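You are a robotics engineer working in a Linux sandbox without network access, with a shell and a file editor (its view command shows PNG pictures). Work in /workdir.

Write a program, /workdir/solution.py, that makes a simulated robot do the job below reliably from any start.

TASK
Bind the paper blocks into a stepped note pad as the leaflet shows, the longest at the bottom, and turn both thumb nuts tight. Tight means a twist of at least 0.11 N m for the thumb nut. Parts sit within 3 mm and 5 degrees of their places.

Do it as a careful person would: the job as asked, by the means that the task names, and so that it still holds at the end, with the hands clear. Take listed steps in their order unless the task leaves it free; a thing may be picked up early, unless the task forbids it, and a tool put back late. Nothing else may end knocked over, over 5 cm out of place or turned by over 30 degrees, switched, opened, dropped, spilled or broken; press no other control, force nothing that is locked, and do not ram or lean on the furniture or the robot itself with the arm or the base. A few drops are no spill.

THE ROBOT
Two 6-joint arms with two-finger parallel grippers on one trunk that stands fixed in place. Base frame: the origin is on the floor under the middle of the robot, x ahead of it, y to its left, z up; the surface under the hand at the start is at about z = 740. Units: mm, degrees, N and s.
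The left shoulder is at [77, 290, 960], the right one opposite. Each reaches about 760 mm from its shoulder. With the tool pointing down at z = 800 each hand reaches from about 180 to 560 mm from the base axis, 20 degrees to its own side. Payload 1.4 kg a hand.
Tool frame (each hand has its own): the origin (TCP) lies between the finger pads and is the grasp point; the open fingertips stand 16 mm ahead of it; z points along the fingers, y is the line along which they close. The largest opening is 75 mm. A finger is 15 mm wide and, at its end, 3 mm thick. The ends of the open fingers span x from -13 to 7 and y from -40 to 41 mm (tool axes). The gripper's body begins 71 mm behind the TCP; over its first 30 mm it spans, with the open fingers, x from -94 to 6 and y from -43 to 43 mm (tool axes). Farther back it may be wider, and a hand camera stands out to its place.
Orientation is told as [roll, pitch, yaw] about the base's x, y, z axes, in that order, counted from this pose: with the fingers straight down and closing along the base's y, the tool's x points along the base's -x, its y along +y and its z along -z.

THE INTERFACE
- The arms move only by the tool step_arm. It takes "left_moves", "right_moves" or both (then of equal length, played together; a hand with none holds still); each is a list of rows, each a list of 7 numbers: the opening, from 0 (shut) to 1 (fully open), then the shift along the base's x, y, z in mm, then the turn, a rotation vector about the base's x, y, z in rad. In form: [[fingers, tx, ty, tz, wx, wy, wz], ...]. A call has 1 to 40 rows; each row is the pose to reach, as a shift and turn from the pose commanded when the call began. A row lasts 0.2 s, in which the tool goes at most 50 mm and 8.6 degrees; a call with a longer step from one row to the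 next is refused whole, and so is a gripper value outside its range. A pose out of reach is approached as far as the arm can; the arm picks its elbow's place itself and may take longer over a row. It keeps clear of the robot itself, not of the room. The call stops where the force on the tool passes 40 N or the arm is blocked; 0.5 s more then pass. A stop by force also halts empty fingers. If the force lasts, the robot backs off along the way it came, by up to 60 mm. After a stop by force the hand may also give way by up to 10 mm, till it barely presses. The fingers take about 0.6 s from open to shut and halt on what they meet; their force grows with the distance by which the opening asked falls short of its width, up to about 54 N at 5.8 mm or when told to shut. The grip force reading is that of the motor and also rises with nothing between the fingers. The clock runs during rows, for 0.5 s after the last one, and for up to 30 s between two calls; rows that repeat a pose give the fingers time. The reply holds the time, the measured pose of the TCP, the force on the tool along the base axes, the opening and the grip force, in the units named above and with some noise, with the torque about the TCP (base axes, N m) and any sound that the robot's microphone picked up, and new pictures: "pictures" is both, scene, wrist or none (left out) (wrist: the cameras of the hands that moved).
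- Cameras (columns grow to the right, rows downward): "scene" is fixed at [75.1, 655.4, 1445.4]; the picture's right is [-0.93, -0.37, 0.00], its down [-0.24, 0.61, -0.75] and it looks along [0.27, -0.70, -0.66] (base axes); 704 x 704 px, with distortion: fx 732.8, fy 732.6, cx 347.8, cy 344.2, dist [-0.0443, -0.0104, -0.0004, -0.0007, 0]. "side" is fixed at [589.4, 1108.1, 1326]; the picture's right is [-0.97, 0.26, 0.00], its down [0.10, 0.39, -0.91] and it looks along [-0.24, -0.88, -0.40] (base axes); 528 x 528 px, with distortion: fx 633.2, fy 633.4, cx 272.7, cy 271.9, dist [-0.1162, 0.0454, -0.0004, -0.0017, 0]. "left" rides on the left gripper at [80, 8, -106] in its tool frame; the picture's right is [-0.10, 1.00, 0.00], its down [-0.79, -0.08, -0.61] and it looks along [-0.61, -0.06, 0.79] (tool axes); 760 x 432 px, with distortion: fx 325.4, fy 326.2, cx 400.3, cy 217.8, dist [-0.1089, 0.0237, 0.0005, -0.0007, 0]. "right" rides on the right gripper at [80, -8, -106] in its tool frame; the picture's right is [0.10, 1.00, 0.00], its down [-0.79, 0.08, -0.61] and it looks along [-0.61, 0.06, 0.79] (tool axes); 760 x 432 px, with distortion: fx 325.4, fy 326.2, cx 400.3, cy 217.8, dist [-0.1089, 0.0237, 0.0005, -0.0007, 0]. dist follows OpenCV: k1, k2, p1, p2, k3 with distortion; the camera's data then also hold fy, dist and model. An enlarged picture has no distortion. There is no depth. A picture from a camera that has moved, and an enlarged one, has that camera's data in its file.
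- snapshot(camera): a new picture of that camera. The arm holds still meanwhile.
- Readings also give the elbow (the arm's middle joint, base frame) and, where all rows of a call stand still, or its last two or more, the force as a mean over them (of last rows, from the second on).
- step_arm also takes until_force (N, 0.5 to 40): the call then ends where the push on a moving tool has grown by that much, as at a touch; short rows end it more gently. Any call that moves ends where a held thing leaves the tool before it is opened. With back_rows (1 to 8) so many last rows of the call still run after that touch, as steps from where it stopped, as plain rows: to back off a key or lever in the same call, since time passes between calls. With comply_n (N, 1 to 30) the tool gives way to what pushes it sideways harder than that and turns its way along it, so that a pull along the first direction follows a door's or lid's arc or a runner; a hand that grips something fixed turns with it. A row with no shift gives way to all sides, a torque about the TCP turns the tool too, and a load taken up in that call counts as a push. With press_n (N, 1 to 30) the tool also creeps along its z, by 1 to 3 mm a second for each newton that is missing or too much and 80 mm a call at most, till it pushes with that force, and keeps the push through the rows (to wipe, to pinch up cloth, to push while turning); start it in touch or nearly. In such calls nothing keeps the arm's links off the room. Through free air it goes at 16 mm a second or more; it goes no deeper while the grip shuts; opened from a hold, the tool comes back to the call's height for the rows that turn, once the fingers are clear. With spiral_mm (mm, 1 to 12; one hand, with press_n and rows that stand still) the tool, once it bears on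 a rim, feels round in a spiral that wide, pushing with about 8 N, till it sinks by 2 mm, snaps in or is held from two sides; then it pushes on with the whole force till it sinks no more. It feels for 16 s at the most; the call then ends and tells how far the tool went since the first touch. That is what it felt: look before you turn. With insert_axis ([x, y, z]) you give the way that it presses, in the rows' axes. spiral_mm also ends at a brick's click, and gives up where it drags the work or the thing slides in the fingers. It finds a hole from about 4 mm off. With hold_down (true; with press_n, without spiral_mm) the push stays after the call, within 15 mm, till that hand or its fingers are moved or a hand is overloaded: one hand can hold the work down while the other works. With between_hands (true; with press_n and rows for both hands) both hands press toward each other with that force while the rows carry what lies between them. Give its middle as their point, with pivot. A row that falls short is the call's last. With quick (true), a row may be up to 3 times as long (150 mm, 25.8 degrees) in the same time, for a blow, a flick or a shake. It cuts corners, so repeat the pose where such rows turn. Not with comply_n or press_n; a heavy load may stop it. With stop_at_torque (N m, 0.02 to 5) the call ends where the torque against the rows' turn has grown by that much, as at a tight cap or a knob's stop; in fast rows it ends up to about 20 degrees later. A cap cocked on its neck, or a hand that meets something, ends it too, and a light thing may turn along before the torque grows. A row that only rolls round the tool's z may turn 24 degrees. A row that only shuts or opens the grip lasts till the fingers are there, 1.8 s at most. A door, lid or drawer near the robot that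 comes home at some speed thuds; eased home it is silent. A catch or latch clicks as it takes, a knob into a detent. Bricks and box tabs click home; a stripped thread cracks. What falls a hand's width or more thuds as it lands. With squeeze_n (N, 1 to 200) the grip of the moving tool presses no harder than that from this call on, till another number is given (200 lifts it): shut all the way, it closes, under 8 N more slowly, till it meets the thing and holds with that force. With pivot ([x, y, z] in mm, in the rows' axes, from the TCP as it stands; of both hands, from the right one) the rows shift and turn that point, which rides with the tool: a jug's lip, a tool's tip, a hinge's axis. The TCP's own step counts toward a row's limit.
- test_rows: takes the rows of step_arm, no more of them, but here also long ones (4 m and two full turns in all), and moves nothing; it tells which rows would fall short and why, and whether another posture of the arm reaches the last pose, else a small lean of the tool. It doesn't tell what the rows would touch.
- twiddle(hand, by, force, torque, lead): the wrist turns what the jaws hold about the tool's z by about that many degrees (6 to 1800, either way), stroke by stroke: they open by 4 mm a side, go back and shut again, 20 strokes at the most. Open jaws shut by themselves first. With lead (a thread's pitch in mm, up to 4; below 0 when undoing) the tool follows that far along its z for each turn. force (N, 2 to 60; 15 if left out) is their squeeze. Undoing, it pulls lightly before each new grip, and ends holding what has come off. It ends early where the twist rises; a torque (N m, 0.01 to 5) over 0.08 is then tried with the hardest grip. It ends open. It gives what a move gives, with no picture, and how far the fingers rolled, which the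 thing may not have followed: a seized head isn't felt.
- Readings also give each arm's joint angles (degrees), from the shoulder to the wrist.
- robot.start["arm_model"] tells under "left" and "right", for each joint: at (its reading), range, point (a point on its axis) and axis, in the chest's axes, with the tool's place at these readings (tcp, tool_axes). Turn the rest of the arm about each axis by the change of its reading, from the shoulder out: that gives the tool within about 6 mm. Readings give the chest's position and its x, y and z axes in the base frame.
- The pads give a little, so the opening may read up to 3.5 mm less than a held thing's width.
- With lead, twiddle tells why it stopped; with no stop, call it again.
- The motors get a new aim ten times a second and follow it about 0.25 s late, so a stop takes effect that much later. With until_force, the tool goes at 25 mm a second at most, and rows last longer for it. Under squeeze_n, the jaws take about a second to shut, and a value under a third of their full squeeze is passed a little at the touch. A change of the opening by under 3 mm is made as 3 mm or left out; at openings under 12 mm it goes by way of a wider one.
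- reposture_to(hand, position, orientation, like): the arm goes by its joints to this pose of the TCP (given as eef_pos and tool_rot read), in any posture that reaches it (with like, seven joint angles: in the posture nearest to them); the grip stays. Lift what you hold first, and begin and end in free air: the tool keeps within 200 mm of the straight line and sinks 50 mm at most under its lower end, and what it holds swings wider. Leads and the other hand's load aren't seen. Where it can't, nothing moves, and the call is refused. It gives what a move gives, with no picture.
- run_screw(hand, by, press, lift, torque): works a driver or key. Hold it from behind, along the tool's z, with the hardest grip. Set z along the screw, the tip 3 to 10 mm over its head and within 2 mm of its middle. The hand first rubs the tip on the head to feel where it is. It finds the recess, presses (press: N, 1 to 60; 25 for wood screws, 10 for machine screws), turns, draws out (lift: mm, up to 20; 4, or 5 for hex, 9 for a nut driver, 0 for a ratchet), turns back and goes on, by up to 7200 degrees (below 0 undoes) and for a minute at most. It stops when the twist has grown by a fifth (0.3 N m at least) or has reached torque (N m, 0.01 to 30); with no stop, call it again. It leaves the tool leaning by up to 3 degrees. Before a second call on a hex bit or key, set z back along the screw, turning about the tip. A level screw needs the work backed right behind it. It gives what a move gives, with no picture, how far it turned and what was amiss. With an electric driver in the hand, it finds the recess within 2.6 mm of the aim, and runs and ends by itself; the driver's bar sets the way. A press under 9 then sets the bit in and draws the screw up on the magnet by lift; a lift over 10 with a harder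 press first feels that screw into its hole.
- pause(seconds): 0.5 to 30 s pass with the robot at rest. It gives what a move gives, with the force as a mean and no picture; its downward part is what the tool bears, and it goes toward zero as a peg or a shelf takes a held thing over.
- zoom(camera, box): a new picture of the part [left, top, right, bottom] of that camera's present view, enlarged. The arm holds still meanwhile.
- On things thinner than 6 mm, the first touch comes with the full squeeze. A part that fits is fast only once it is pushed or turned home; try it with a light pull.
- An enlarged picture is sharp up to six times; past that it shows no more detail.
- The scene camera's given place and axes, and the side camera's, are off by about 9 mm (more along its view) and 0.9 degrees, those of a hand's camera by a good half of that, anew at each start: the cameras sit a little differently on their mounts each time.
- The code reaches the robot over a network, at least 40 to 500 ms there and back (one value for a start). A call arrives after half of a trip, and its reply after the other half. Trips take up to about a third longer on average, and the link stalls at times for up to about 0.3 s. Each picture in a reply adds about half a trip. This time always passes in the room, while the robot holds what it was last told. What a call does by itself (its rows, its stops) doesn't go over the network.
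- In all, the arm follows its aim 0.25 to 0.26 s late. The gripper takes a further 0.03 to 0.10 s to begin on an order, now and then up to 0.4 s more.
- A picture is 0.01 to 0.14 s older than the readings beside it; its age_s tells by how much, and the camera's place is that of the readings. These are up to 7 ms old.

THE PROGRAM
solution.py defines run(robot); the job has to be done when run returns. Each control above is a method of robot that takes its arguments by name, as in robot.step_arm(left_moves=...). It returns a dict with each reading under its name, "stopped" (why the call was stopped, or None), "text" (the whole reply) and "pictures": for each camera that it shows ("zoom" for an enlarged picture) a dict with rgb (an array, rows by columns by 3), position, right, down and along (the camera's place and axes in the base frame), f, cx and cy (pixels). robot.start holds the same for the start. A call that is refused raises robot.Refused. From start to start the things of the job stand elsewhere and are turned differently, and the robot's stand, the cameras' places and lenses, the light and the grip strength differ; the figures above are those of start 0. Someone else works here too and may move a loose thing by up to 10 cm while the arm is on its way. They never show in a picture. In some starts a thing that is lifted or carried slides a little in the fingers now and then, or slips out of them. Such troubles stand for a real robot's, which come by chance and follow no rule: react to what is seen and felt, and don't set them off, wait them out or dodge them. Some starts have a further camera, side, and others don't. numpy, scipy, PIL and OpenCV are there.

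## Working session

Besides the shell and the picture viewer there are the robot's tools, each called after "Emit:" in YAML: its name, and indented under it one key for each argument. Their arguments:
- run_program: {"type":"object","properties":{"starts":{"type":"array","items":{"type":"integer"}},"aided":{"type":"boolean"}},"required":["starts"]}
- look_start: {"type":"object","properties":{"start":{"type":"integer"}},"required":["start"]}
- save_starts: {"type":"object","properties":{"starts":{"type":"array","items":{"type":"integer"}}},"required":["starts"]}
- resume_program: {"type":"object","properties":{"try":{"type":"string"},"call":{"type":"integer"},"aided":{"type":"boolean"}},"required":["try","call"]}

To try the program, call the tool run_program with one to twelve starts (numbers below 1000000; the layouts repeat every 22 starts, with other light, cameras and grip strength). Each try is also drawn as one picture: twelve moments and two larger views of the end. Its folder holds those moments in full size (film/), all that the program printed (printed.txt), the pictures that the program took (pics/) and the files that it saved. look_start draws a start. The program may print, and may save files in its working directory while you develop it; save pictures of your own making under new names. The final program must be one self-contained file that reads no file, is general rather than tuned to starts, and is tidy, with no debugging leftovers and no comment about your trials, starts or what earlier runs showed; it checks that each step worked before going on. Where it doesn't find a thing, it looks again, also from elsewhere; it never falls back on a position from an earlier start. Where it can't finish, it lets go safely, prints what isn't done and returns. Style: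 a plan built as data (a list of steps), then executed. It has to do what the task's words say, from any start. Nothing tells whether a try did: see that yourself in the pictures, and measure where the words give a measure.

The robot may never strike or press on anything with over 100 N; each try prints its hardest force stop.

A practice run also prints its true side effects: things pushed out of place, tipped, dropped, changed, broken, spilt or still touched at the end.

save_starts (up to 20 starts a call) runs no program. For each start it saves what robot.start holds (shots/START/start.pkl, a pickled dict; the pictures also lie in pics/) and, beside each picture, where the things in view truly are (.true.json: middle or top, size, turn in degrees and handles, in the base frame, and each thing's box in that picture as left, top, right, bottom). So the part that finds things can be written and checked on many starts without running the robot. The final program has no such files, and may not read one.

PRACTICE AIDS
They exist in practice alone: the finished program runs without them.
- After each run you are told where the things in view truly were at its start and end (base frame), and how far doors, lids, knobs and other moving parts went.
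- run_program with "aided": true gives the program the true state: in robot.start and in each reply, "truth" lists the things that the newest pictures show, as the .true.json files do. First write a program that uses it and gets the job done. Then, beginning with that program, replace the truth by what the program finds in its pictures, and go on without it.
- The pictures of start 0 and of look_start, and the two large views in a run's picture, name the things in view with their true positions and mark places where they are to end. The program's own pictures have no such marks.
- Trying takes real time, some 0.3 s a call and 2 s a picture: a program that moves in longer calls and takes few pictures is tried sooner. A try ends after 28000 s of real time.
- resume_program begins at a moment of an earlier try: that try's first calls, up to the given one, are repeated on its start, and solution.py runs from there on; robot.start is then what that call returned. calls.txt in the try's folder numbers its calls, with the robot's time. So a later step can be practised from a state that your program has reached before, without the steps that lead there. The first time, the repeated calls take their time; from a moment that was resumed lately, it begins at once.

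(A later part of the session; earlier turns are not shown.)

```bash
cd /workdir; cat src/a_geom.py src/b_arm.py src/c_view.py
```

```text
from itertools import islice

import cv2
import numpy as np
from scipy import fft
from scipy.optimize import minimize
from scipy.spatial.transform import Rotation

# ---------------------------------------------------------------- geometry

X, Y, Z = np.eye(3)
DOWN = np.diag([-1.0, 1.0, -1.0])           # tool axes at roll = pitch = yaw = 0
inv, norm, rad = np.linalg.inv, np.linalg.norm, np.radians


def rot(vector):
    return cv2.Rodrigues(np.asarray(vector, float))[0]


def rotvec(matrix):
    return Rotation.from_matrix(matrix).as_rotvec()


def frame(axes=np.eye(3), origin=(0, 0, 0)):
    pose = np.eye(4)
    pose[:3, :3], pose[:3, 3] = axes, origin
    return pose


def flat(origin, yaw=0.0):
    return frame(rot(Z * rad(yaw)), origin)


def tool(origin, yaw=0.0, tilt=0.0):
    """Tool pose with the fingers leaning forward by tilt about their closing line."""
    return frame(rot(Z * rad(yaw)) @ rot(-Y * rad(tilt)) @ DOWN, origin)


def twist(x):
    return frame(rot(x[3:6]), x[:3])


def shifted(pose, shift):
    return frame(origin=shift) @ pose


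def apply(pose, points):
    return np.asarray(points, float) @ pose[:3, :3].T + pose[:3, 3]


def spread_out(poses, points):
    """The points under each of the poses."""
    return points @ poses[:, :3, :3].transpose(0, 2, 1) + poses[:, None, :3, 3]


def scattered(pose, steps):
    """The pose moved by each of the steps."""
    poses = np.tile(pose, (len(steps), 1, 1))
    poses[:, :3, :3] = Rotation.from_rotvec(steps[:, 3:]).as_matrix() @ pose[:3, :3]
    poses[:, :3, 3] += steps[:, :3]
    return poses


def grid(*ranges):
    return np.stack(np.meshgrid(*ranges, indexing="ij"), -1).reshape(-1, len(ranges)).astype(float)


def batches(poses):
    return np.array_split(np.array(poses), len(poses) // 500 + 1)


def offset(goal, pose):
    """Shift and rotation vector, in the outer axes, that take pose to goal."""
    return np.r_[goal[:3, 3] - pose[:3, 3], rotvec(goal[:3, :3] @ pose[:3, :3].T)]


def moved(pose, step):
    return frame(rot(step[3:]) @ pose[:3, :3], pose[:3, 3] + step[:3])


def yaw_of(pose):
    """Heading of a pose's y axis from the outer y axis, in degrees."""
    return np.degrees(np.arctan2(-pose[0, 1], pose[1, 1]))


def lean_of(pose):
    return np.degrees(np.arccos(np.clip(pose[2, 2], -1, 1)))


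def wrap(angle, period=360.0):
    return (angle + period / 2) % period - period / 2


# ---------------------------------------------------------------- arms

class Trouble(Exception):
    """A step did not work."""


class Arm:
    """One arm, moved in the job frame.

    The readings are off by joint offsets, sag and backlash; a Kalman filter learns these from the
    pictures. Friction makes each joint trail its aim, so the aim is set ahead the way the joint goes;
    a second filter learns by how much.
    """
    JOINTS = [0, 1, 3, 4, 5, 6]
    OFFSET, SAG, BASE, FLANGE, BACKLASH, DRIFT = (slice(6 * k, 6 * k + 6) for k in range(6))
    SPREAD = np.r_[[2.0] * 6, [1.0] * 6, [12.0] * 3, [0.015] * 3, [2.0] * 3, [0.008] * 3, [0.08] * 6, [0.06] * 6]

    def __init__(self, robot, name):
        start, model = robot.start, robot.start["arm_model"][name]
        chest = frame(np.array(start["chest axes"]).T, start["chest position"])
        self.robot, self.name, self.to_job = robot, name, np.eye(4)
        self.way = 1 if name == "left" else -1
        self.rest = np.array(model["at"])[self.JOINTS]
        self.low, self.high = np.array(model["range"])[self.JOINTS].T
        self.points = apply(chest, np.array(model["point"])[self.JOINTS])
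        self.axes = np.array(model["axis"])[self.JOINTS] @ chest[:3, :3].T
        self.axes /= norm(self.axes, axis=1)[:, None]
        self.tip = chest @ frame(rot(rotvec(np.array(model["tool_axes"]).T)), model["tcp"])
        self.errors, self.doubt = np.zeros(len(self.SPREAD)), np.diag(self.SPREAD ** 2)
        self.errors[self.BACKLASH][0] = 0.1
        self.side = np.zeros(6)                     # the way each joint last went, -1 to 1
        self.bias, self.friction = np.zeros(6), np.array([0.12, 0.5, 0.2, 0.22, 0.2, 0.18])
        self.lag_doubt = np.diag(np.r_[[4.0] * 3, [0.01] * 3, 0.3 * self.friction] ** 2)
        self.motors = np.array(start[name + "_joint angles"])[self.JOINTS]
        self.read(start)
        self.command, self.grip = self.read_pose, 1.0
        self.mount = inv(self.read_pose) @ camera_pose(start["pictures"][name])
        self.read_mount = self.mount.copy()

    def chain(self, angles, pose=np.eye(4)):
        axes, points = np.empty((6, 3)), np.empty((6, 3))
        for k in range(6):
            axes[k], points[k] = pose[:3, :3] @ self.axes[k], apply(pose, self.points[k])
            turn = rot(self.axes[k] * rad(angles[k] - self.rest[k]))
            pose = pose @ frame(turn, self.points[k] - turn @ self.points[k])
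        pose = pose @ self.tip
        return pose, rad(np.c_[np.cross(axes, pose[:3, 3] - points), axes].T)

    def loads(self, angles):
        """Roughly how hard the hand's weight turns each joint."""
        pose, jacobian = self.chain(angles)
        return -np.degrees(jacobian[2] + np.cross(jacobian[3:].T, pose[:3, :3] @ (-44, 0, -110))[:, 2]) / 200

    def model(self, angles):
        """True tool pose in the job frame at these link angles, and its Jacobian."""
        e = self.errors
        true = angles + e[self.OFFSET] + e[self.SAG] * self.loads(angles) + e[self.DRIFT]
        pose, jacobian = self.chain(true, self.to_job @ twist(e[self.BASE]))
        return pose @ twist(e[self.FLANGE]), jacobian

    def solve(self, goal, angles=None, model=None, margin=1.5):
        """Joint angles for a pose, and by how much they miss it."""
        angles = (self.angles if angles is None else angles).copy()
        weight = np.array([1, 1, 1, 200, 200, 200])
        for _ in range(25):
            pose, jacobian = (model or self.model)(angles)
            miss, jacobian = offset(goal, pose) * weight, jacobian * weight[:, None]
            if norm(miss) < 0.02:
                break
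            step = np.linalg.solve(jacobian.T @ jacobian + 1e-3 * min(norm(miss), 50) * np.eye(6), jacobian.T @ miss)
            new = np.clip(angles + step / max(1, abs(step).max() / 20), self.low + margin, self.high - margin)
            if abs(new - angles).max() < 0.002:
                break
            angles = new
        return angles, norm(miss)

    @property
    def angles(self):
        return self.motors - self.errors[self.BACKLASH] * self.side

    @property
    def pose(self):
        return self.model(self.angles)[0]

    def heading_to(self, point):
        """The heading from the shoulder to a point."""
        x, y, _ = point - apply(self.to_job, self.points[0])
        return np.degrees(np.arctan2(y, x))

    def read(self, reply):
        self.reply = reply
        turn = Rotation.from_euler("xyz", reply[self.name + "_tool_rot"], degrees=True).as_matrix()
        self.read_pose = frame(turn @ DOWN, reply[self.name + "_eef_pos"])
        self.opening = reply[self.name + "_opening"]
        guess = np.array(reply[self.name + "_joint angles"])[self.JOINTS]
        motors = self.solve(self.read_pose, guess, self.chain, margin=-5)[0]
        keep = np.ones(len(self.SPREAD))
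        keep[self.DRIFT] = np.exp(-0.02 - norm(motors - self.motors) / 25)
        self.errors *= keep
        self.doubt = self.doubt * np.outer(keep, keep) + np.diag((1 - keep ** 2) * self.SPREAD ** 2)
        self.motors = motors

    def sensitivity(self):
        """How the tool's pose depends on the errors."""
        pose, jacobian = self.model(self.angles)
        base, turn = self.to_job, pose[:3, :3]
        swing = np.c_[np.cross(base[:3, :3].T, pose[:3, 3] - base[:3, 3]), base[:3, :3].T].T
        return np.c_[jacobian, jacobian * self.loads(self.angles), np.r_[base[:3, :3], np.zeros((3, 3))], swing,
                     np.kron(np.eye(2), turn), -jacobian * self.side, jacobian]

    def learn(self, pose, spread):
        """Take in a measured tool pose with its covariance."""
        first = self.errors.copy()
        for _ in range(3):
            slope = self.sensitivity()
            gain = self.doubt @ slope.T @ inv(slope @ self.doubt @ slope.T + spread)
            self.errors = first + gain @ (offset(pose, self.pose) + slope @ (self.errors - first))
        self.doubt -= gain @ slope @ self.doubt
        self.doubt = (self.doubt + self.doubt.T) / 2

    def play(self, path, grip=None, free=True, hold=0, **options):
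        """Run through joint angles, one set a row. free: nothing but friction holds the arm back."""
        self.grip = self.grip if grip is None else grip / 75
        start = last = self.angles
        aim, commands = self.motors, [self.command]
        for angles in path:
            going = abs(angles - last) > 0.01
            self.side = np.where(going, np.sign(angles - last), self.side)
            aim = np.where(going, angles + (self.friction + self.errors[self.BACKLASH]) * self.side, aim)
            last, begin = np.where(going, angles, last), commands[-1]
            step = offset(moved(self.chain(aim)[0], self.bias), begin)
            count = int(max(norm(step[:3]) / 49, np.degrees(norm(step[3:])) / 8.4)) + 1
            commands += [moved(begin, step * (k + 1) / count) for k in range(count)]
        commands += commands[-1:] * hold
        for first in range(1, len(commands), 40):
            rows = [[self.grip, *map(float, offset(pose, self.command))] for pose in commands[first:first + 40]]
            self.read(self.robot.step_arm(**{self.name + "_moves": rows}, pictures="none", **options))
            self.command = commands[first + len(rows) - 1]
            if self.reply["stopped"]:
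                self.command = moved(self.read_pose, self.bias)
                return self.reply["stopped"]
        if free:
            self.learn_lag(last + self.errors[self.BACKLASH] * self.side, last - start)
        return None

    def learn_lag(self, wanted, change):
        """Learn from where the motors came to rest how far the command must lead them."""
        pose, jacobian = self.chain(wanted)
        slid = abs(change) > 0.1
        slope = np.c_[np.eye(6), jacobian * self.side * slid]
        self.lag_doubt[:6, :6] += (0.02 + norm(change) / 60) * np.diag([0.6, 0.6, 1.5] + [0.002] * 3) ** 2
        noise = np.diag([0.8, 0.8, 1.2] + [0.002] * 3) ** 2 + jacobian * np.where(slid, 0.003, 1.0) @ jacobian.T
        gain = self.lag_doubt @ slope.T @ inv(slope @ self.lag_doubt @ slope.T + noise)
        step = gain @ offset(pose, self.read_pose)
        self.bias, self.friction = self.bias + step[:6], np.clip(self.friction + step[6:], 0.03, 1.5)
        self.lag_doubt -= gain @ slope @ self.lag_doubt

    def fingers(self, opening, **options):
        """Open or shut the fingers, with the arm at rest."""
        self.grip = opening / 75
        self.read(self.robot.step_arm(**{self.name + "_moves": [[self.grip] + [0.0] * 6] * 4}, pictures="none", **options))

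    def glide(self, point, target, dive=0.8, step=0.6, **options):
        """Lower a point that rides with the tool to a target, tipping the tool's nose down by dive degrees.

        The tipping keeps shoulder, elbow and wrist all sliding one way, which makes the move repeatable.
        """
        path, angles, begin = [], self.angles, apply(self.pose, point)
        count = int(norm(target - begin) / step) + 1
        for part in np.arange(1, count + 1) / count:
            for _ in range(2):
                pose, jacobian = self.model(angles)
                lever = jacobian[:3, :4] + np.cross(jacobian[3:, :4].T, pose[:3, :3] @ point).T
                miss = np.r_[begin + part * (target - begin) - apply(pose, point), part * dive - (angles - self.angles)[1:4].sum()]
                angles = angles + np.r_[np.linalg.solve(np.r_[lever, [[0, 1, 1, 1]]], miss), 0, 0]
            path.append(angles)
        if abs(angles - self.angles)[0] * norm(lever[:, 0]) < 0.25:
            path = [np.r_[self.angles[0], angles[1:]] for angles in path]
        return self.play(path, hold=1, comply_n=30, **options)

    def nose_up(self, goal, point, degrees):
        """The goal, tipped back about a point of the tool so that glides bring it level."""
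        axis = self.model(self.solve(goal)[0])[1][3:, 1]
        centre = apply(goal, point)
        return frame(origin=centre) @ frame(rot(-axis / norm(axis) * rad(degrees))) @ frame(origin=-centre) @ goal

    def line(self, goals, step=40.0, turn=7.0):
        """Joint angles along straight lines through the goals, slowing toward the end."""
        path, pose, angles = [], self.pose, self.angles
        for index, goal in enumerate(goals):
            change = offset(goal, pose)
            count = int(np.ceil(max(norm(change[:3]) / step, np.degrees(norm(change[3:])) / turn, 1e-3)))
            parts = list(np.arange(1, count + 1) / count)
            if index == len(goals) - 1:
                size = max(norm(change[:3]), 300 * norm(change[3:]), 1e-3)
                parts[-1:] = [1 - left / size for left in (8, 2.5, 0.7) if left < 0.6 * size / count] + [1]
            for part in parts:
                angles, miss = self.solve(moved(pose, change * part), angles)
                if miss > (4.0 if part == 1 and index == len(goals) - 1 else 15.0):
                    raise Trouble(f"the {self.name} hand cannot reach there")
                path.append(angles)
            pose = goal
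        return path

    def go(self, *goals, step=40.0, turn=7.0, **options):
        """Move through the goals. Returns why the move was stopped, if it was."""
        return self.play(self.line(goals, step, turn), **options)

    def waypoints(self, start, goal):
        """Poses on a straight line that turn the way the joints can."""
        first, last = self.solve(start)[0], self.solve(goal, self.rest)[0]
        count = int(abs(last - first).max() / 40) + 1
        return [frame(self.model(first + part * (last - first))[0][:3, :3], (start + part * (goal - start))[:3, 3])
                for part in np.arange(1, count) / count]


# ---------------------------------------------------------------- pictures

WHITE = (-0.14, 0.24)       # tints are counted from that of the racks' wood


def camera_pose(shot):
    return frame(rot(rotvec(np.array([shot["right"], shot["down"], shot["along"]]).T)), shot["position"])


class View:
    """A picture with its lens and its camera's pose in the job frame."""

    def __init__(self, shot, pose, cast=(0, 0)):
        self.rgb, self.pose, self.cast = shot["rgb"], pose, cast
        self.focal = np.array([shot["f"], shot.get("fy", shot["f"])], float)
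        self.centre = np.array([shot["cx"], shot["cy"]], float)
        self.dist = np.array(shot.get("dist", np.zeros(5)), float)
        self.image = cv2.GaussianBlur(self.rgb.astype(np.float32), (0, 0), 0.7)
        self.free = np.ones(self.rgb.shape[:2], np.uint8)       # zero where the hand is in the way
        self.free[:3] = self.free[-3:] = self.free[:, :3] = self.free[:, -3:] = 0
        self.fields = {}

    def project(self, points, pose=None):
        pose = self.pose if pose is None else pose
        local = (np.asarray(points, float) - pose[:3, 3]) @ pose[:3, :3]
        depth = np.maximum(local[..., 2], 1e-3)
        x, y = local[..., 0] / depth, local[..., 1] / depth
        k1, k2, p1, p2, k3 = self.dist
        r2 = np.minimum(x * x + y * y, 3.0)
        gain = 1 + r2 * (k1 + r2 * (k2 + r2 * k3))
        bent = np.stack([x * gain + 2 * p1 * x * y + p2 * (r2 + 2 * x * x),
                         y * gain + p1 * (r2 + 2 * y * y) + 2 * p2 * x * y], -1)
        return np.clip(bent * self.focal + self.centre, -2e4, 2e4)

    def sample(self, pixels, image=None, method=cv2.INTER_LINEAR):
        shape = pixels.shape[:-1]
        grid = pixels.reshape(shape[0], -1, 2).astype(np.float32)
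        values = cv2.remap(self.image if image is None else image, grid, None, method)
        return values.reshape(shape + values.shape[2:])

    def shows(self, pixels):
        return self.sample(pixels, self.free, cv2.INTER_NEAREST) > 0

    def directions(self, blur):
        """For each pixel, the direction across the edges near it (as a doubled angle) times their clearness."""
        if blur not in self.fields:
            logs = np.log(self.image + 20)
            dx, dy = (cv2.Sobel(logs, -1, k, 1 - k, scale=1 / 8) for k in (1, 0))
            field = np.dstack([(dx * dx - dy * dy).sum(2), (2 * dx * dy).sum(2)])
            field *= (self.free / ((dx * dx + dy * dy).sum(2) + 0.05 ** 2))[..., None]
            self.fields[blur] = cv2.GaussianBlur(field, (0, 0), blur)
        return self.fields[blur]

    def tints(self):
        """For each pixel, the logs of red and of blue over green, less the camera's colour cast."""
        logs = np.log(self.image + 6)
        return logs[..., ::2] - logs[..., 1:2] - np.float32(self.cast)

    def likeness(self, tint):
        """For each pixel, how like this tint it is (0 to 1), be it under a sheen, and whether it is free."""
        if tint not in self.fields:
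            away, paler = self.tints() - np.float32(tint), np.subtract(WHITE, tint) + 1e-6
            away = away - np.clip(away @ paler / (paler @ paler), 0, 0.3)[..., None] * paler
            like = np.exp(-0.5 * (away ** 2).sum(2) / (0.06 + 0.06 * norm(tint)) ** 2)
            self.fields[tint] = np.dstack([like * self.free, self.free]).astype(np.float32)
        return self.fields[tint]

    def cover(self, points, grow=5):
        """Leave out what lies behind the hull of these points."""
        ahead = (points - self.pose[:3, 3]) @ self.pose[:3, 2] > 5
        if ahead.sum() > 2:
            hull = cv2.convexHull(self.project(points[ahead]).astype(np.int32))
            cv2.fillConvexPoly(self.free, hull, 0)
            cv2.polylines(self.free, [hull], True, 0, 2 * grow)


# An edge is a row of: point, direction, kind.
STEP, RIDGE, DARK_LEFT = 0, 1, 2


def segment(a, b, spacing, kind=STEP, trim=1.0):
    a, b = np.array(a, float), np.array(b, float)
    length = norm(b - a)
    count = max(1, round(length / spacing))
    places = trim + (length - 2 * trim) * (np.arange(count) + 0.5) / count
    return np.c_[a + np.outer(places, b - a) / length, np.tile((b - a) / length, (count, 1)), np.full(count, kind)]


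def ring(centre, radius, count):
    angle = (np.arange(count) + 0.5) * 2 * np.pi / count
    out = np.c_[np.cos(angle), np.sin(angle), np.zeros(count)]
    return np.c_[centre + radius * out, np.cross(Z, out), np.full(count, STEP)]


def corners(box):
    return np.array([(x, y, z) for z in box[4:6] for x, y in
                     ((box[0], box[2]), (box[1], box[2]), (box[1], box[3]), (box[0], box[3]))], float)


def box_edges(box, spacing):
    c = corners(box)
    return np.vstack([segment(c[level + k], c[level + (k + 1) % 4], spacing) for level in (0, 4) for k in range(4)])


def flanks(centre, radius, low, high, eye, spacing):
    """The two outlines of an upright cylinder as seen from the eye."""
    toward = np.r_[eye[:2] - centre[:2], 0]
    lean = min(radius / norm(toward), 0.9)
    toward /= norm(toward)
    places = [np.r_[centre[:2], 0] + radius * (lean * toward + way * np.sqrt(1 - lean ** 2) * np.cross(Z, toward))
              for way in (1, -1)]
    return np.vstack([segment(place + Z * low, place + Z * high, spacing, trim=0.3) for place in places])


def hidden(points, eye, boxes):
    boxes = np.array(boxes, float).reshape(-1, 6)
    sight = eye - points
    sight = np.where(abs(sight) < 1e-6, 1e-6, sight)[:, None]
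    a, b = (boxes[:, 0::2] + 0.15 - points[:, None]) / sight, (boxes[:, 1::2] - 0.15 - points[:, None]) / sight
    enter, leave = np.minimum(a, b).max(2), np.maximum(a, b).min(2)
    return ((enter < leave) & (leave > 0) & (enter < 1)).any(1)


def edge_peaks(view, edges, camera, reach):
    """Across each edge: where the picture changes most, and how clearly."""
    at = view.project(edges[:, :3], camera)
    along = view.project(edges[:, :3] + 0.1 * edges[:, 3:6], camera) - at
    along /= norm(along, axis=1)[:, None] + 1e-9
    across, steps = np.c_[-along[:, 1], along[:, 0]], np.arange(-reach - 2, reach + 2.01, 0.5)
    line = at[:, None] + steps[None, :, None] * across[:, None]
    colour = sum(view.sample(line + k * along[:, None], method=cv2.INTER_CUBIC) for k in (-1.5, 0, 1.5)) / 3
    grey = colour.mean(2)
    level = cv2.blur(grey, (17, 1))[:, 4:-4] + 20
    change = colour[:, 5:-3] - colour[:, 3:-5]
    before, here, after = grey[:, :-8], grey[:, 4:-4], grey[:, 8:]
    ridge = 0.9 * (2 * here - before - after) * (here > np.maximum(before, after))
    kind = edges[:, 6:7]
    response = np.where(kind == STEP, norm(change, axis=2), np.where(kind == RIDGE, ridge, -1.7 * change.mean(2)))
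    a, b, c = response[:, :-2], response[:, 1:-1], response[:, 2:]
    peak = (b > a) & (b >= c)
    places = steps[5:-5] + 0.25 * (a - c) / np.where(peak, a - 2 * b + c, -1) * peak
    contrast = b / level[:, 1:-1]
    return at, across, places, peak * (contrast > 0.03) * contrast ** 2 / (contrast ** 2 + 0.08 ** 2)


def fit_edges(sights, pose, prior, widths, expected=None):
    """Fit a body's pose to its edges in some views.

    sights: pairs of a view and the edges (in the body's frame) to look for in it; prior: covariance
    of the pose about the expected one, in the body's frame; widths: search widths in pixels, wide
    to narrow. Returns the pose, the information gained, and the share of edges that were found.
    """
    expected, trust = pose if expected is None else expected, inv(prior)
    probes = np.array([0.1, 0.1, 0.1, 0.001, 0.001, 0.001])
    for width in widths:
        found = []
        for view, edges in sights:
            camera = inv(pose) @ view.pose
            edges = edges[view.shows(view.project(edges[:, :3], camera))]
            if len(edges):
                at, across, places, weights = edge_peaks(view, edges, camera, int(2.5 * width) + 2)
                slope = [((view.project(edges[:, :3], inv(twist(probe)) @ camera) - at) * across).sum(1)
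                         for probe in np.diag(probes)]
                found.append((np.array(slope).T / probes, places, weights))
        if not found:
            return expected, np.zeros((6, 6)), 0.0
        slope, places, weights = map(np.vstack, zip(*found))
        away, change = offset(inv(expected) @ pose, np.eye(4)), np.zeros(6)
        for _ in range(6):
            pull = weights * np.exp(-0.5 * ((places - (slope @ change)[:, None]) / width) ** 2)
            mass = pull.sum(1)
            target, sure = (pull * places).sum(1) / (mass + 1e-9), mass / (mass + 0.15)
            scaled = slope.T * sure / (2 * width) ** 2
            change = np.linalg.solve(scaled @ slope + trust, scaled @ target - trust @ away)
        pose = pose @ twist(change)
    return pose, scaled @ slope, float(np.mean(sure * (abs(target - slope @ change) < width)))


def edge_scores(view, edges, poses, blur):
    """How well the edges lie along the picture's own edges, for a body at each of many poses."""
    scores, field = [], view.directions(blur)
    for batch in batches(poses):
        at, ahead = (view.project(spread_out(batch, edges[:, :3] + step * edges[:, 3:6])) for step in (0, 0.1))
        dx, dy = np.moveaxis(ahead - at, -1, 0)
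        seen = view.sample(at, field)
        scores.append(((seen[..., 0] * (dy * dy - dx * dx) - seen[..., 1] * 2 * dx * dy) / (dx * dx + dy * dy + 1e-12)).mean(1))
    return np.concatenate(scores)


def carried(pose):
    """Matrix that turns a small twist in this pose's own frame into one about the outer origin."""
    turn = pose[:3, :3]
    return np.block([[turn, np.cross(pose[:3, 3], turn.T).T], [np.zeros((3, 3)), turn]])


def spread_of(shift, turn):
    """Covariance of a pose from standard deviations in mm and degrees."""
    return np.diag(np.r_[np.broadcast_to(shift, 3), rad(np.broadcast_to(turn, 3))] ** 2)


# ---------------------------------------------------------------- the gripper as its own camera sees it

FINGER = np.array([(-47.9, 0.2, -45), (-27.0, 0.2, -15), (-20.0, 0.2, 0), (-5.7, 0.2, 16), (5.2, 0.2, 16),
                   (5.2, 3.0, 16), (4.8, 6.6, -2.9), (4.6, 8.2, -10.8), (3.9, 23.1, -45)])
FINGER_ROOT = np.array([(5, 0, -72), (5, 26, -55), (5, 12, -72), (-60, 0, -60)])
PALM = (-94, 6, -45, 45, -72, -57)


def finger(points, opening, way):
    return (points + Y * opening / 2) * (1, way, 1)


def finger_edges(opening):
    outlines = [finger(FINGER, opening, way)[::way] for way in (1, -1)]
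    return np.vstack([segment(a, b, 1.2, DARK_LEFT, 0.6) for line in outlines for a, b in zip(line, line[1:])])


def cover_hand(view, pose, opening):
    for way in (1, -1):
        for points in (FINGER[1:-1], np.r_[FINGER[[0, 1, -2, -1]], FINGER_ROOT, [(5, 0, -12)]]):
            view.cover(apply(pose, finger(points, opening, way)), 4)
    view.cover(apply(pose, corners(PALM)))
```

```bash
cd /workdir; cat src/d_jig.py src/e_hand.py src/f_parts.py
```

```text
# ---------------------------------------------------------------- the jig
# Job frame: origin on the table under the middle of the back board, x toward the posts, z up.

TABLE_HEIGHT = 740
MAT, MAT_TOP, TABLE_FRONT = (-183, 106, -330, 330), 0.85, -203
RACK, RACK_TOP, RAIL_TOP, RAILS = (-143, 80, 68, 304), 4, 14, (72, 19, -74, -89, -128)
BOARD = (-72, 72, -30, 30, 0, 8)
POST_X, POST_Y, POST_TOP, POST_RADIUS = 59, 20, 46, 2.4


def jig_boxes():
    boxes = [BOARD]
    for way in (1, -1):
        span = sorted((way * RACK[2], way * RACK[3]))
        boxes += [(*RACK[:2], *span, 0, RACK_TOP)] + [(x - 3, x + 3, *span, RACK_TOP, RAIL_TOP) for x in RAILS]
        boxes += [(-40, 40, *sorted((way * 30.4, way * 41.5)), 0, 7.6), (*sorted((way * 72.4, way * 83.5)), -20, 20, 0, 7.6)]
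    return boxes


def jig_lines():
    outline = corners((*MAT, MAT_TOP, MAT_TOP))[:4]
    lines = [box_edges(box, 4 if abs(box[2]) < 60 else 8) for box in JIG_BOXES]
    lines += [segment(outline[k - 1], outline[k], 8) for k in range(4)]
    lines += [segment((TABLE_FRONT, -400, 0), (TABLE_FRONT, 400, 0), 10)]
    lines += [segment((x, -315, MAT_TOP), (x, 315, MAT_TOP), 6, RIDGE) for x in np.arange(-158.4, 93, 50)]
    lines += [segment((-167, y, MAT_TOP), (93, y, MAT_TOP), 6, RIDGE) for y in np.arange(-285.2, 315, 50)]
    return np.vstack(lines)


JIG_BOXES = jig_boxes()
JIG_LINES = jig_lines()
POSTS = [(np.eye(4), (POST_X - 3, POST_X + 3, y - 3, y + 3, 0, POST_TOP)) for y in (POST_Y, -POST_Y)]
FIXTURES = [(np.eye(4), box) for box in JIG_BOXES + [(*MAT, 0, MAT_TOP)]] + POSTS
PAD = [(np.eye(4), (-84, 84, -42, 42, 0, POST_TOP))]


def jig_edges(eye, things=()):
    """The jig's edges that the eye sees past the jig itself and past things, given as (pose, box)."""
    posts = [flanks(np.array([POST_X, y]), POST_RADIUS, 10, 39, eye, 3) for y in (POST_Y, -POST_Y)]
    edges = np.vstack([JIG_LINES] + posts)
    edges = edges[~hidden(edges[:, :3], eye, JIG_BOXES)]
    for pose, box in things:
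        grown = np.array(box) + (-1.5, 1.5, -1.5, 1.5, -1, 1)
        edges = edges[~hidden(apply(inv(pose), edges[:, :3]), apply(inv(pose), eye), grown)]
    return edges


def jig_pattern():
    """Points on the jig, each with whether it is wood (or paper) rather than dark mat."""
    x, y = (g.ravel() for g in np.meshgrid(np.arange(-198, 100, 7.0), np.arange(-343, 346, 7.0)))
    raised = np.any([(x > b[0]) & (x < b[1]) & (y > b[2]) & (y < b[3]) for b in JIG_BOXES], 0)
    wood = raised | (x < MAT[0]) | (abs(y) > MAT[3])
    keep = (x < 60) | (abs(y) < RACK[2])
    return np.c_[x, y, 6.0 * raised][keep], wood[keep] * 1.0


PATTERN, PATTERN_WOOD = jig_pattern()


def pattern_matcher(view, blur, stride=1):
    """A function that tells how well the pattern of wood and mat fits the view, for the jig at each of some poses."""
    colour = cv2.GaussianBlur(view.image, (0, 0), 1) + 8
    vivid = np.ptp(colour, axis=2) / colour.max(2)
    warm = np.maximum((colour[..., 0] - colour[..., 2]) / (colour[..., 0] + colour[..., 2]), vivid - 0.45)
    free = view.free.astype(np.float32)
    warm = cv2.GaussianBlur(warm.clip(-0.2, 0.25) * free, (0, 0), blur) / (cv2.GaussianBlur(free, (0, 0), blur) + 1e-3)
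    layers, wood = np.dstack([warm, free]), PATTERN_WOOD[::stride]

    def match(poses):
        points = spread_out(poses, PATTERN[::stride])
        value, seen = np.moveaxis(view.sample(view.project(points), layers), -1, 0)
        weight = seen / np.maximum(((points - view.pose[:3, 3]) ** 2).sum(2), 1)
        weight /= weight.sum(1, keepdims=True) + 1e-12
        a, b = (x - (weight * x).sum(1, keepdims=True) for x in (value, wood))
        ab, aa, bb = ((weight * x).sum(1) for x in (a * b, a * a, b * b))
        return ab / np.sqrt(aa * bb + 1e-9) * np.minimum(1, 2.5 * seen.mean(1))
    return lambda poses: np.concatenate([match(batch) for batch in batches(poses)])


def guess_jig(views, count=4):
    """The likeliest poses of the jig on the table, from views placed above the table's top."""
    poses = np.array([flat((x, y, 0), yaw) for x in range(340, 641, 20) for y in range(-420, 421, 20)
                      for yaw in range(-60, 61, 10)])
    matchers = [pattern_matcher(view, 5, 7) for view in views]
    scores, guesses = sum(np.maximum(match(poses), 0) ** 2 for match in matchers), []
    steps = np.array([flat((x, y, 0), yaw) for x in range(-15, 16, 5) for y in range(-15, 16, 5) for yaw in range(-8, 9, 2)])
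    for _ in range(count):
        best = poses[np.argmax(scores)]
        scores[norm(poses[:, :3, 3] - best[:3, 3], axis=1) < 70] = -1
        near = sum(np.maximum(match(best @ steps), 0) ** 2 for match in matchers)
        guesses.append((near.max(), best @ steps[np.argmax(near)]))
    LOG("jig", None, None, None, *[(round(g[0], 2), np.round(g[1][:2, 3]).tolist(), round(yaw_of(g[1]))) for g in guesses])
    return [pose for _, pose in sorted(guesses, key=lambda guess: -guess[0])]


def align_roughly(view):
    """The jig's pose that best fits its pattern in a view whose camera may be turned and shifted somewhat."""
    def nudged(pose, x):
        return view.pose @ twist(x) @ inv(view.pose) @ pose

    turns = rad(np.arange(-8, 8.1, 2))
    poses = [nudged(np.eye(4), np.r_[0, 0, 0, a, b, c]) for a in turns for b in turns for c in turns[1:-1]]
    best = poses[np.argmax(pattern_matcher(view, 5, 3)(poses))]
    scale = np.array([4, 4, 4, 0.012, 0.012, 0.012])
    for blur in (4, 2):
        match = pattern_matcher(view, blur)
        fit = minimize(lambda x: 2e-4 * x @ x - match([nudged(best, x * scale)])[0], np.zeros(6), method="Powell",
                       options=dict(xtol=0.05, ftol=1e-3))
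        best = nudged(best, fit.x * scale)
    return best


# ---------------------------------------------------------------- an arm with its camera

FOUND = 0.4          # share of a body's edges that must be seen


class Hand(Arm):
    """An arm that finds itself in the job frame with its own camera."""
    cast = (0, 0)           # the tint of the racks' wood in this camera
    part = hold = width = None          # what it holds, that part's pose in the tool's frame, and how wide it is

    def holds(self):
        return self.width - 4.5 < self.opening < self.width + 3

    def play(self, path, *arguments, **options):
        stopped = super().play(path, *arguments, **options)
        if stopped:
            LOG("stopped", None, None, None, stopped, self.opening, self.pose[:3, 3])
        if self.part and (not self.holds()):
            raise Trouble(f"the {self.part.name} slipped out of the {self.name} hand")
        return stopped

    def move(self, *goals, **options):
        """Move through the goals, which nothing should stop."""
        stopped = self.go(*goals, **options)
        if stopped:
            raise Trouble(f"the {self.name} arm was stopped on its way: {stopped}")

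    def let_go(self, rise=50):
        """Open the fingers and rise."""
        self.part = None
        self.fingers(open_for(self.width))
        self.move(shifted(self.pose, Z * rise))

    def swing(self, grip, centre, to, **options):
        """Swing the tool, at this pose in a nut's frame, about the nut's axis to a heading."""
        now = to + wrap(yaw_of(self.pose @ inv(grip)) - to)
        headings = np.linspace(now, to, int(abs(to - now) / 7.5) + 2)[1:]
        return self.go(*[flat(centre, heading) @ grip for heading in headings], turn=8.0, **options)

    def view_of(self, shot):
        pose = self.pose
        view = View(shot, pose @ self.mount @ inv(self.read_mount) @ inv(self.read_pose) @ camera_pose(shot), self.cast)
        cover_hand(view, pose, self.opening)
        return view

    def snapshot(self):
        return self.robot.snapshot(camera=self.name)["pictures"][self.name]

    def enlarge(self, view, points, margin=12):
        """An enlarged picture of where these points lie in the view."""
        pixels = view.project(points)
        size = np.array(view.rgb.shape[1::-1], float)
        middle = (pixels.min(0) + pixels.max(0)) / 2
        half = size / 2 * np.clip(((np.ptp(pixels, axis=0) + 2 * margin) / size).max(), 1 / 6, 1)
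        middle = np.clip(middle, half, size - half)
        box = [int(round(v)) for v in (*(middle - half), *(middle + half))]
        return self.robot.zoom(camera=self.name, box=box)["pictures"]["zoom"]

    def close_up(self, view, points, margin=12):
        """An enlarged view of these points, from where the hand still stands."""
        close = self.view_of(self.enlarge(view, points, margin))
        close.pose = view.pose
        return close

    def find_fingers(self):
        """Find how the camera sits on the hand, from the outline of the fingers. Returns whether it did."""
        shot = self.snapshot()
        view, edges = View(shot, self.mount), finger_edges(self.opening)
        grey = cv2.GaussianBlur(np.log(view.image.mean(2) + 10), (0, 0), 1.5)
        along = view.project(edges[:, :3] + 0.1 * edges[:, 3:6]) - view.project(edges[:, :3])
        across = 2 * np.c_[-along[:, 1], along[:, 0]] / norm(along, axis=1)[:, None]

        def contrast(pose):
            at = view.project(edges[:, :3], pose)
            return np.clip(view.sample((at - across)[None], grey) - view.sample((at + across)[None], grey), -0.3, 0.5).mean()

        shifts = grid(range(-15, 16), range(-15, 16), range(-18, 19, 4))
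        view.pose = max((self.read_mount @ frame(origin=shift) for shift in shifts), key=contrast)
        prior = carried(view.pose) @ spread_of((5, 5, 8), 0.5) @ carried(view.pose).T
        pose, _, _ = fit_edges([(view, edges)], np.eye(4), prior, (2, 1.5, 1, 0.7))
        close = self.enlarge(view, apply(pose, edges[edges[:, 2] > -20, :3]))
        close = View(close, view.pose @ inv(camera_pose(shot)) @ camera_pose(close))
        pose, _, share = fit_edges([(view, edges), (close, edges)], pose, prior, (2, 1.5, 1.5), np.eye(4))
        LOG("fingers", None, None, None, self.name, share)
        if share > 0.55:
            self.mount = inv(pose) @ view.pose
        return share > 0.55

    def find_cast(self, view):
        pixels = view.project(PATTERN[(PATTERN[:, 2] > 0) & (abs(PATTERN[:, 1]) > RACK[2])])
        self.cast = np.median(view.sample(pixels[None, view.shows(pixels)], view.tints())[0], 0) + view.cast

    def locate(self, shots, things=(), rough=False):
        """Learn where the hand truly is from the jig in its pictures. Returns the views and the share of edges found."""
        views = [self.view_of(shot) for shot in shots]
        pose, slope = self.pose, self.sensitivity()
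        to_job = carried(frame(origin=pose[:3, 3]))
        prior = to_job @ (slope @ self.doubt @ slope.T) @ to_job.T * 4
        guess = align_roughly(views[0]) if rough else np.eye(4)
        edges = jig_edges(apply(inv(guess), views[0].pose[:3, 3]), things)
        widths = (4, 3, 2, 1.5, 1, 0.7, 0.7)
        seen, information, share = fit_edges([(views[0], edges)], guess, prior, widths, np.eye(4))
        if len(views) > 1:
            seen, information, _ = fit_edges([(view, edges) for view in views], seen, prior, widths[3:], np.eye(4))
        if share > FOUND:
            self.learn(inv(seen) @ pose, inv(to_job.T @ information @ to_job + inv(spread_of(50, 20))) + spread_of(0.05, 0.02))
            for view in views:
                view.pose = inv(seen) @ pose @ self.mount
        return views, share


# ---------------------------------------------------------------- the parts
# A part's frame: origin in the middle of its underside, x toward its holes, z up.

HOLE_RADIUS, HOLE_INSET, WIDTH, LABEL = 3.25, 10.5, 56, (-26.4, 2.2, -22.3, 22.3)
NUT_RADIUS, NUT_HEIGHT, COLLAR_RADIUS, COLLAR_HEIGHT = 8, 15, 5.5, 5
BRASS, NUT_CORNER = (0.09, -0.56), flat((-2, 0, 5.5))
PLATES = [          # from the bottom up: name, length, thickness, tint, and whether it has a label
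    ("purple paper block", 134, 3, (0.08, 0.68)), ("blue paper block", 126, 3, (-0.41, 0.62)),
    ("teal paper block", 118, 3, (-0.72, 0.30)), ("green paper block", 110, 3, (-0.51, -0.04)),
    ("yellow paper block", 102, 3, (0.02, -0.46)), ("orange paper block", 94, 3, (0.32, -0.27)),
    ("red paper block", 86, 3, (0.58, 0.19)), ("pink paper block", 78, 3, (0.19, 0.38)),
    ("front cover", 70, 2, (0.09, -0.12), True), ("binding bar", 22, 5, (0.14, -0.17))]


def rectangle(box, count):
    """The edges round a box's top, with so many points on each."""
    top = corners(box)[4:]
    return np.vstack([segment(top[k - 1], top[k], norm(top[k] - top[k - 1]) / count) for k in range(4)])


class Part:
    pose = None             # where it was last seen
    mounted = False         # whether it is on the posts
    two_way = False         # whether it looks the same when turned half round


class Plate(Part):
    """A paper block, the cover or the bar: a flat box with two holes."""
    squeeze, lean = 10, 10

    def __init__(self, name, length, thickness, tint, label=False):
        self.name, self.length, self.thickness = name, length, thickness
        self.box = (-length / 2, length / 2, -WIDTH / 2, WIDTH / 2, 0, thickness)
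        self.two_way = length < WIDTH           # the bar has its holes along its middle
        self.headings = range(0, 180 if self.two_way else 360, 6)
        self.holes = X * (0 if self.two_way else length / 2 - HOLE_INSET)
        self.spots = self.holes + grid([0], (POST_Y, -POST_Y), [thickness])
        self.marks = np.vstack([ring(spot, HOLE_RADIUS, 12) for spot in self.spots])
        face = grid(np.linspace(-1, 1, 2 if self.two_way else 7) * (length / 2 - 3.5), np.linspace(-24.5, 24.5, 7), [thickness])
        self.patches = [(tint, face)]
        if label:
            self.marks = np.vstack([self.marks, rectangle((*LABEL, 0, thickness), 8)])
            self.patches = [(tint, face[face[:, 0] > 9]), (WHITE, grid((-20, -5), (-15, -5, 5, 15), [thickness]))]
        self.outline = np.vstack([rectangle(self.box, 12), self.marks])
        self.around = rectangle(np.add(self.box, (-4, 4, -4, 4, 0, 0)), 6)[:, :3]

    def edges(self, eye):
        edges = np.vstack([box_edges(self.box, 1.5), self.marks])
        return edges[~hidden(edges[:, :3], eye, self.box)]

    def grips(self):
        """Ways to hold it: cost, frame of the fingertips' lowest corner, width held, and turns that leave it alike."""
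        if self.two_way:
            return [(cost + dear, flat((0, 0, 0), yaw) @ flat((x, 0, -depth)), width, (0, 180))
                    for dear, yaw, width, x in ((0, 0, WIDTH, -2.5), (0, 180, WIDTH, -2.5), (30, 90, self.length, -3),
                                                (30, -90, self.length, -3))
                    for cost, depth in ((0, 2), (2, -0.7), (25, -2))]
        return [(cost + 0.25 * abs(x + 4) + 0.5 * max(0, x - self.holes[0] + 25), flat((x, 0, -depth)), WIDTH, (0,))
                for x in np.arange(-28, 21, 4.0) if x > 6 - self.length / 2
                for cost, depth in ((0, 4.5), (25, 1.5), (50, -0.6))]


class Nut(Part):
    """A thumb nut."""
    name, thickness, squeeze, lean = "thumb nut", NUT_HEIGHT, 25, 0.1
    box, holes, spots, headings = (-NUT_RADIUS, NUT_RADIUS, -NUT_RADIUS, NUT_RADIUS, 0, NUT_HEIGHT), np.zeros(3), np.zeros((0, 3)), [0]
    outline = ring(Z * NUT_HEIGHT, NUT_RADIUS - 0.7, 24)
    around = ring(Z * 11, NUT_RADIUS + 6, 16)[:, :3]
    patches = [(BRASS, np.vstack([ring(Z * NUT_HEIGHT, radius, 8) for radius in (2.5, 5.5)])[:, :3])]

    def grips(self):
        return [(abs(yaw) / 15, flat((0, 0, 0), yaw) @ NUT_CORNER, 2 * NUT_RADIUS, (-yaw,)) for yaw in range(-120, 121, 15)]

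    def edges(self, eye):
        rims = np.vstack([ring(np.zeros(3), COLLAR_RADIUS, 36), ring(Z * COLLAR_HEIGHT, NUT_RADIUS - 0.15, 48)])
        edges = np.vstack([rims[((eye - rims[:, :3]) * rims[:, :3] * (1, 1, 0)).sum(1) > 0],
                           flanks(np.zeros(3), COLLAR_RADIUS, 0, COLLAR_HEIGHT, eye, 0.7)])
        sight = eye - edges[:, :3]
        under = edges[:, :2] + sight[:, :2] * (COLLAR_HEIGHT - edges[:, 2:3]) / np.maximum(sight[:, 2:], 1e-3)
        return np.vstack([edges[norm(under, axis=1) > NUT_RADIUS - 0.3], ring(Z * NUT_HEIGHT, NUT_RADIUS - 0.7, 48),
                          flanks(np.zeros(3), NUT_RADIUS - 0.1, COLLAR_HEIGHT, NUT_HEIGHT - 1, eye, 1)])


def fit_part(part, views, pose, prior, widths=(3, 2, 1.5, 1), expected=None):
    """Fit a part's pose to views. Returns the pose and the share of its edges that were found."""
    sights = [(view, part.edges(apply(inv(pose), view.pose[:3, 3]))) for view in views]
    pose, _, share = fit_edges(sights, pose, prior, widths, expected)
    return pose, share


def fit_held(part, views, tool_pose, hold, slack):
    """Fit a part that lies between the fingers and may have slid or tipped there by about slack (mm, degrees)."""
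    centred = hold.copy()
    centred[1, 3] = 0
    slides, tips = np.linspace(-slack, slack, 13), rad(np.linspace(-slack, slack, 7))
    poses = [tool_pose @ frame(rot(Y * tip), TIP + (x, 0, z)) @ shifted(centred, -TIP) for x in slides for z in slides for tip in tips]
    edges = part.edges(apply(inv(tool_pose @ hold), views[0].pose[:3, 3]))[::2]
    scores = sum(edge_scores(view, edges, poses, slack / 4 * (1 + 2 * k)) for k, view in enumerate(views))
    starts = [tool_pose @ centred] + [poses[k] for k in np.argsort(-scores)[:4]]
    axes = np.kron(np.eye(2), hold[:3, :3])
    prior = axes.T @ spread_of((slack, 0.6, slack), (1.2, slack, 1.2)) @ axes
    return max((fit_part(part, views, start, prior, (4, 3, 2, 1.5, 1)) for start in starts), key=lambda fit: fit[1])
```

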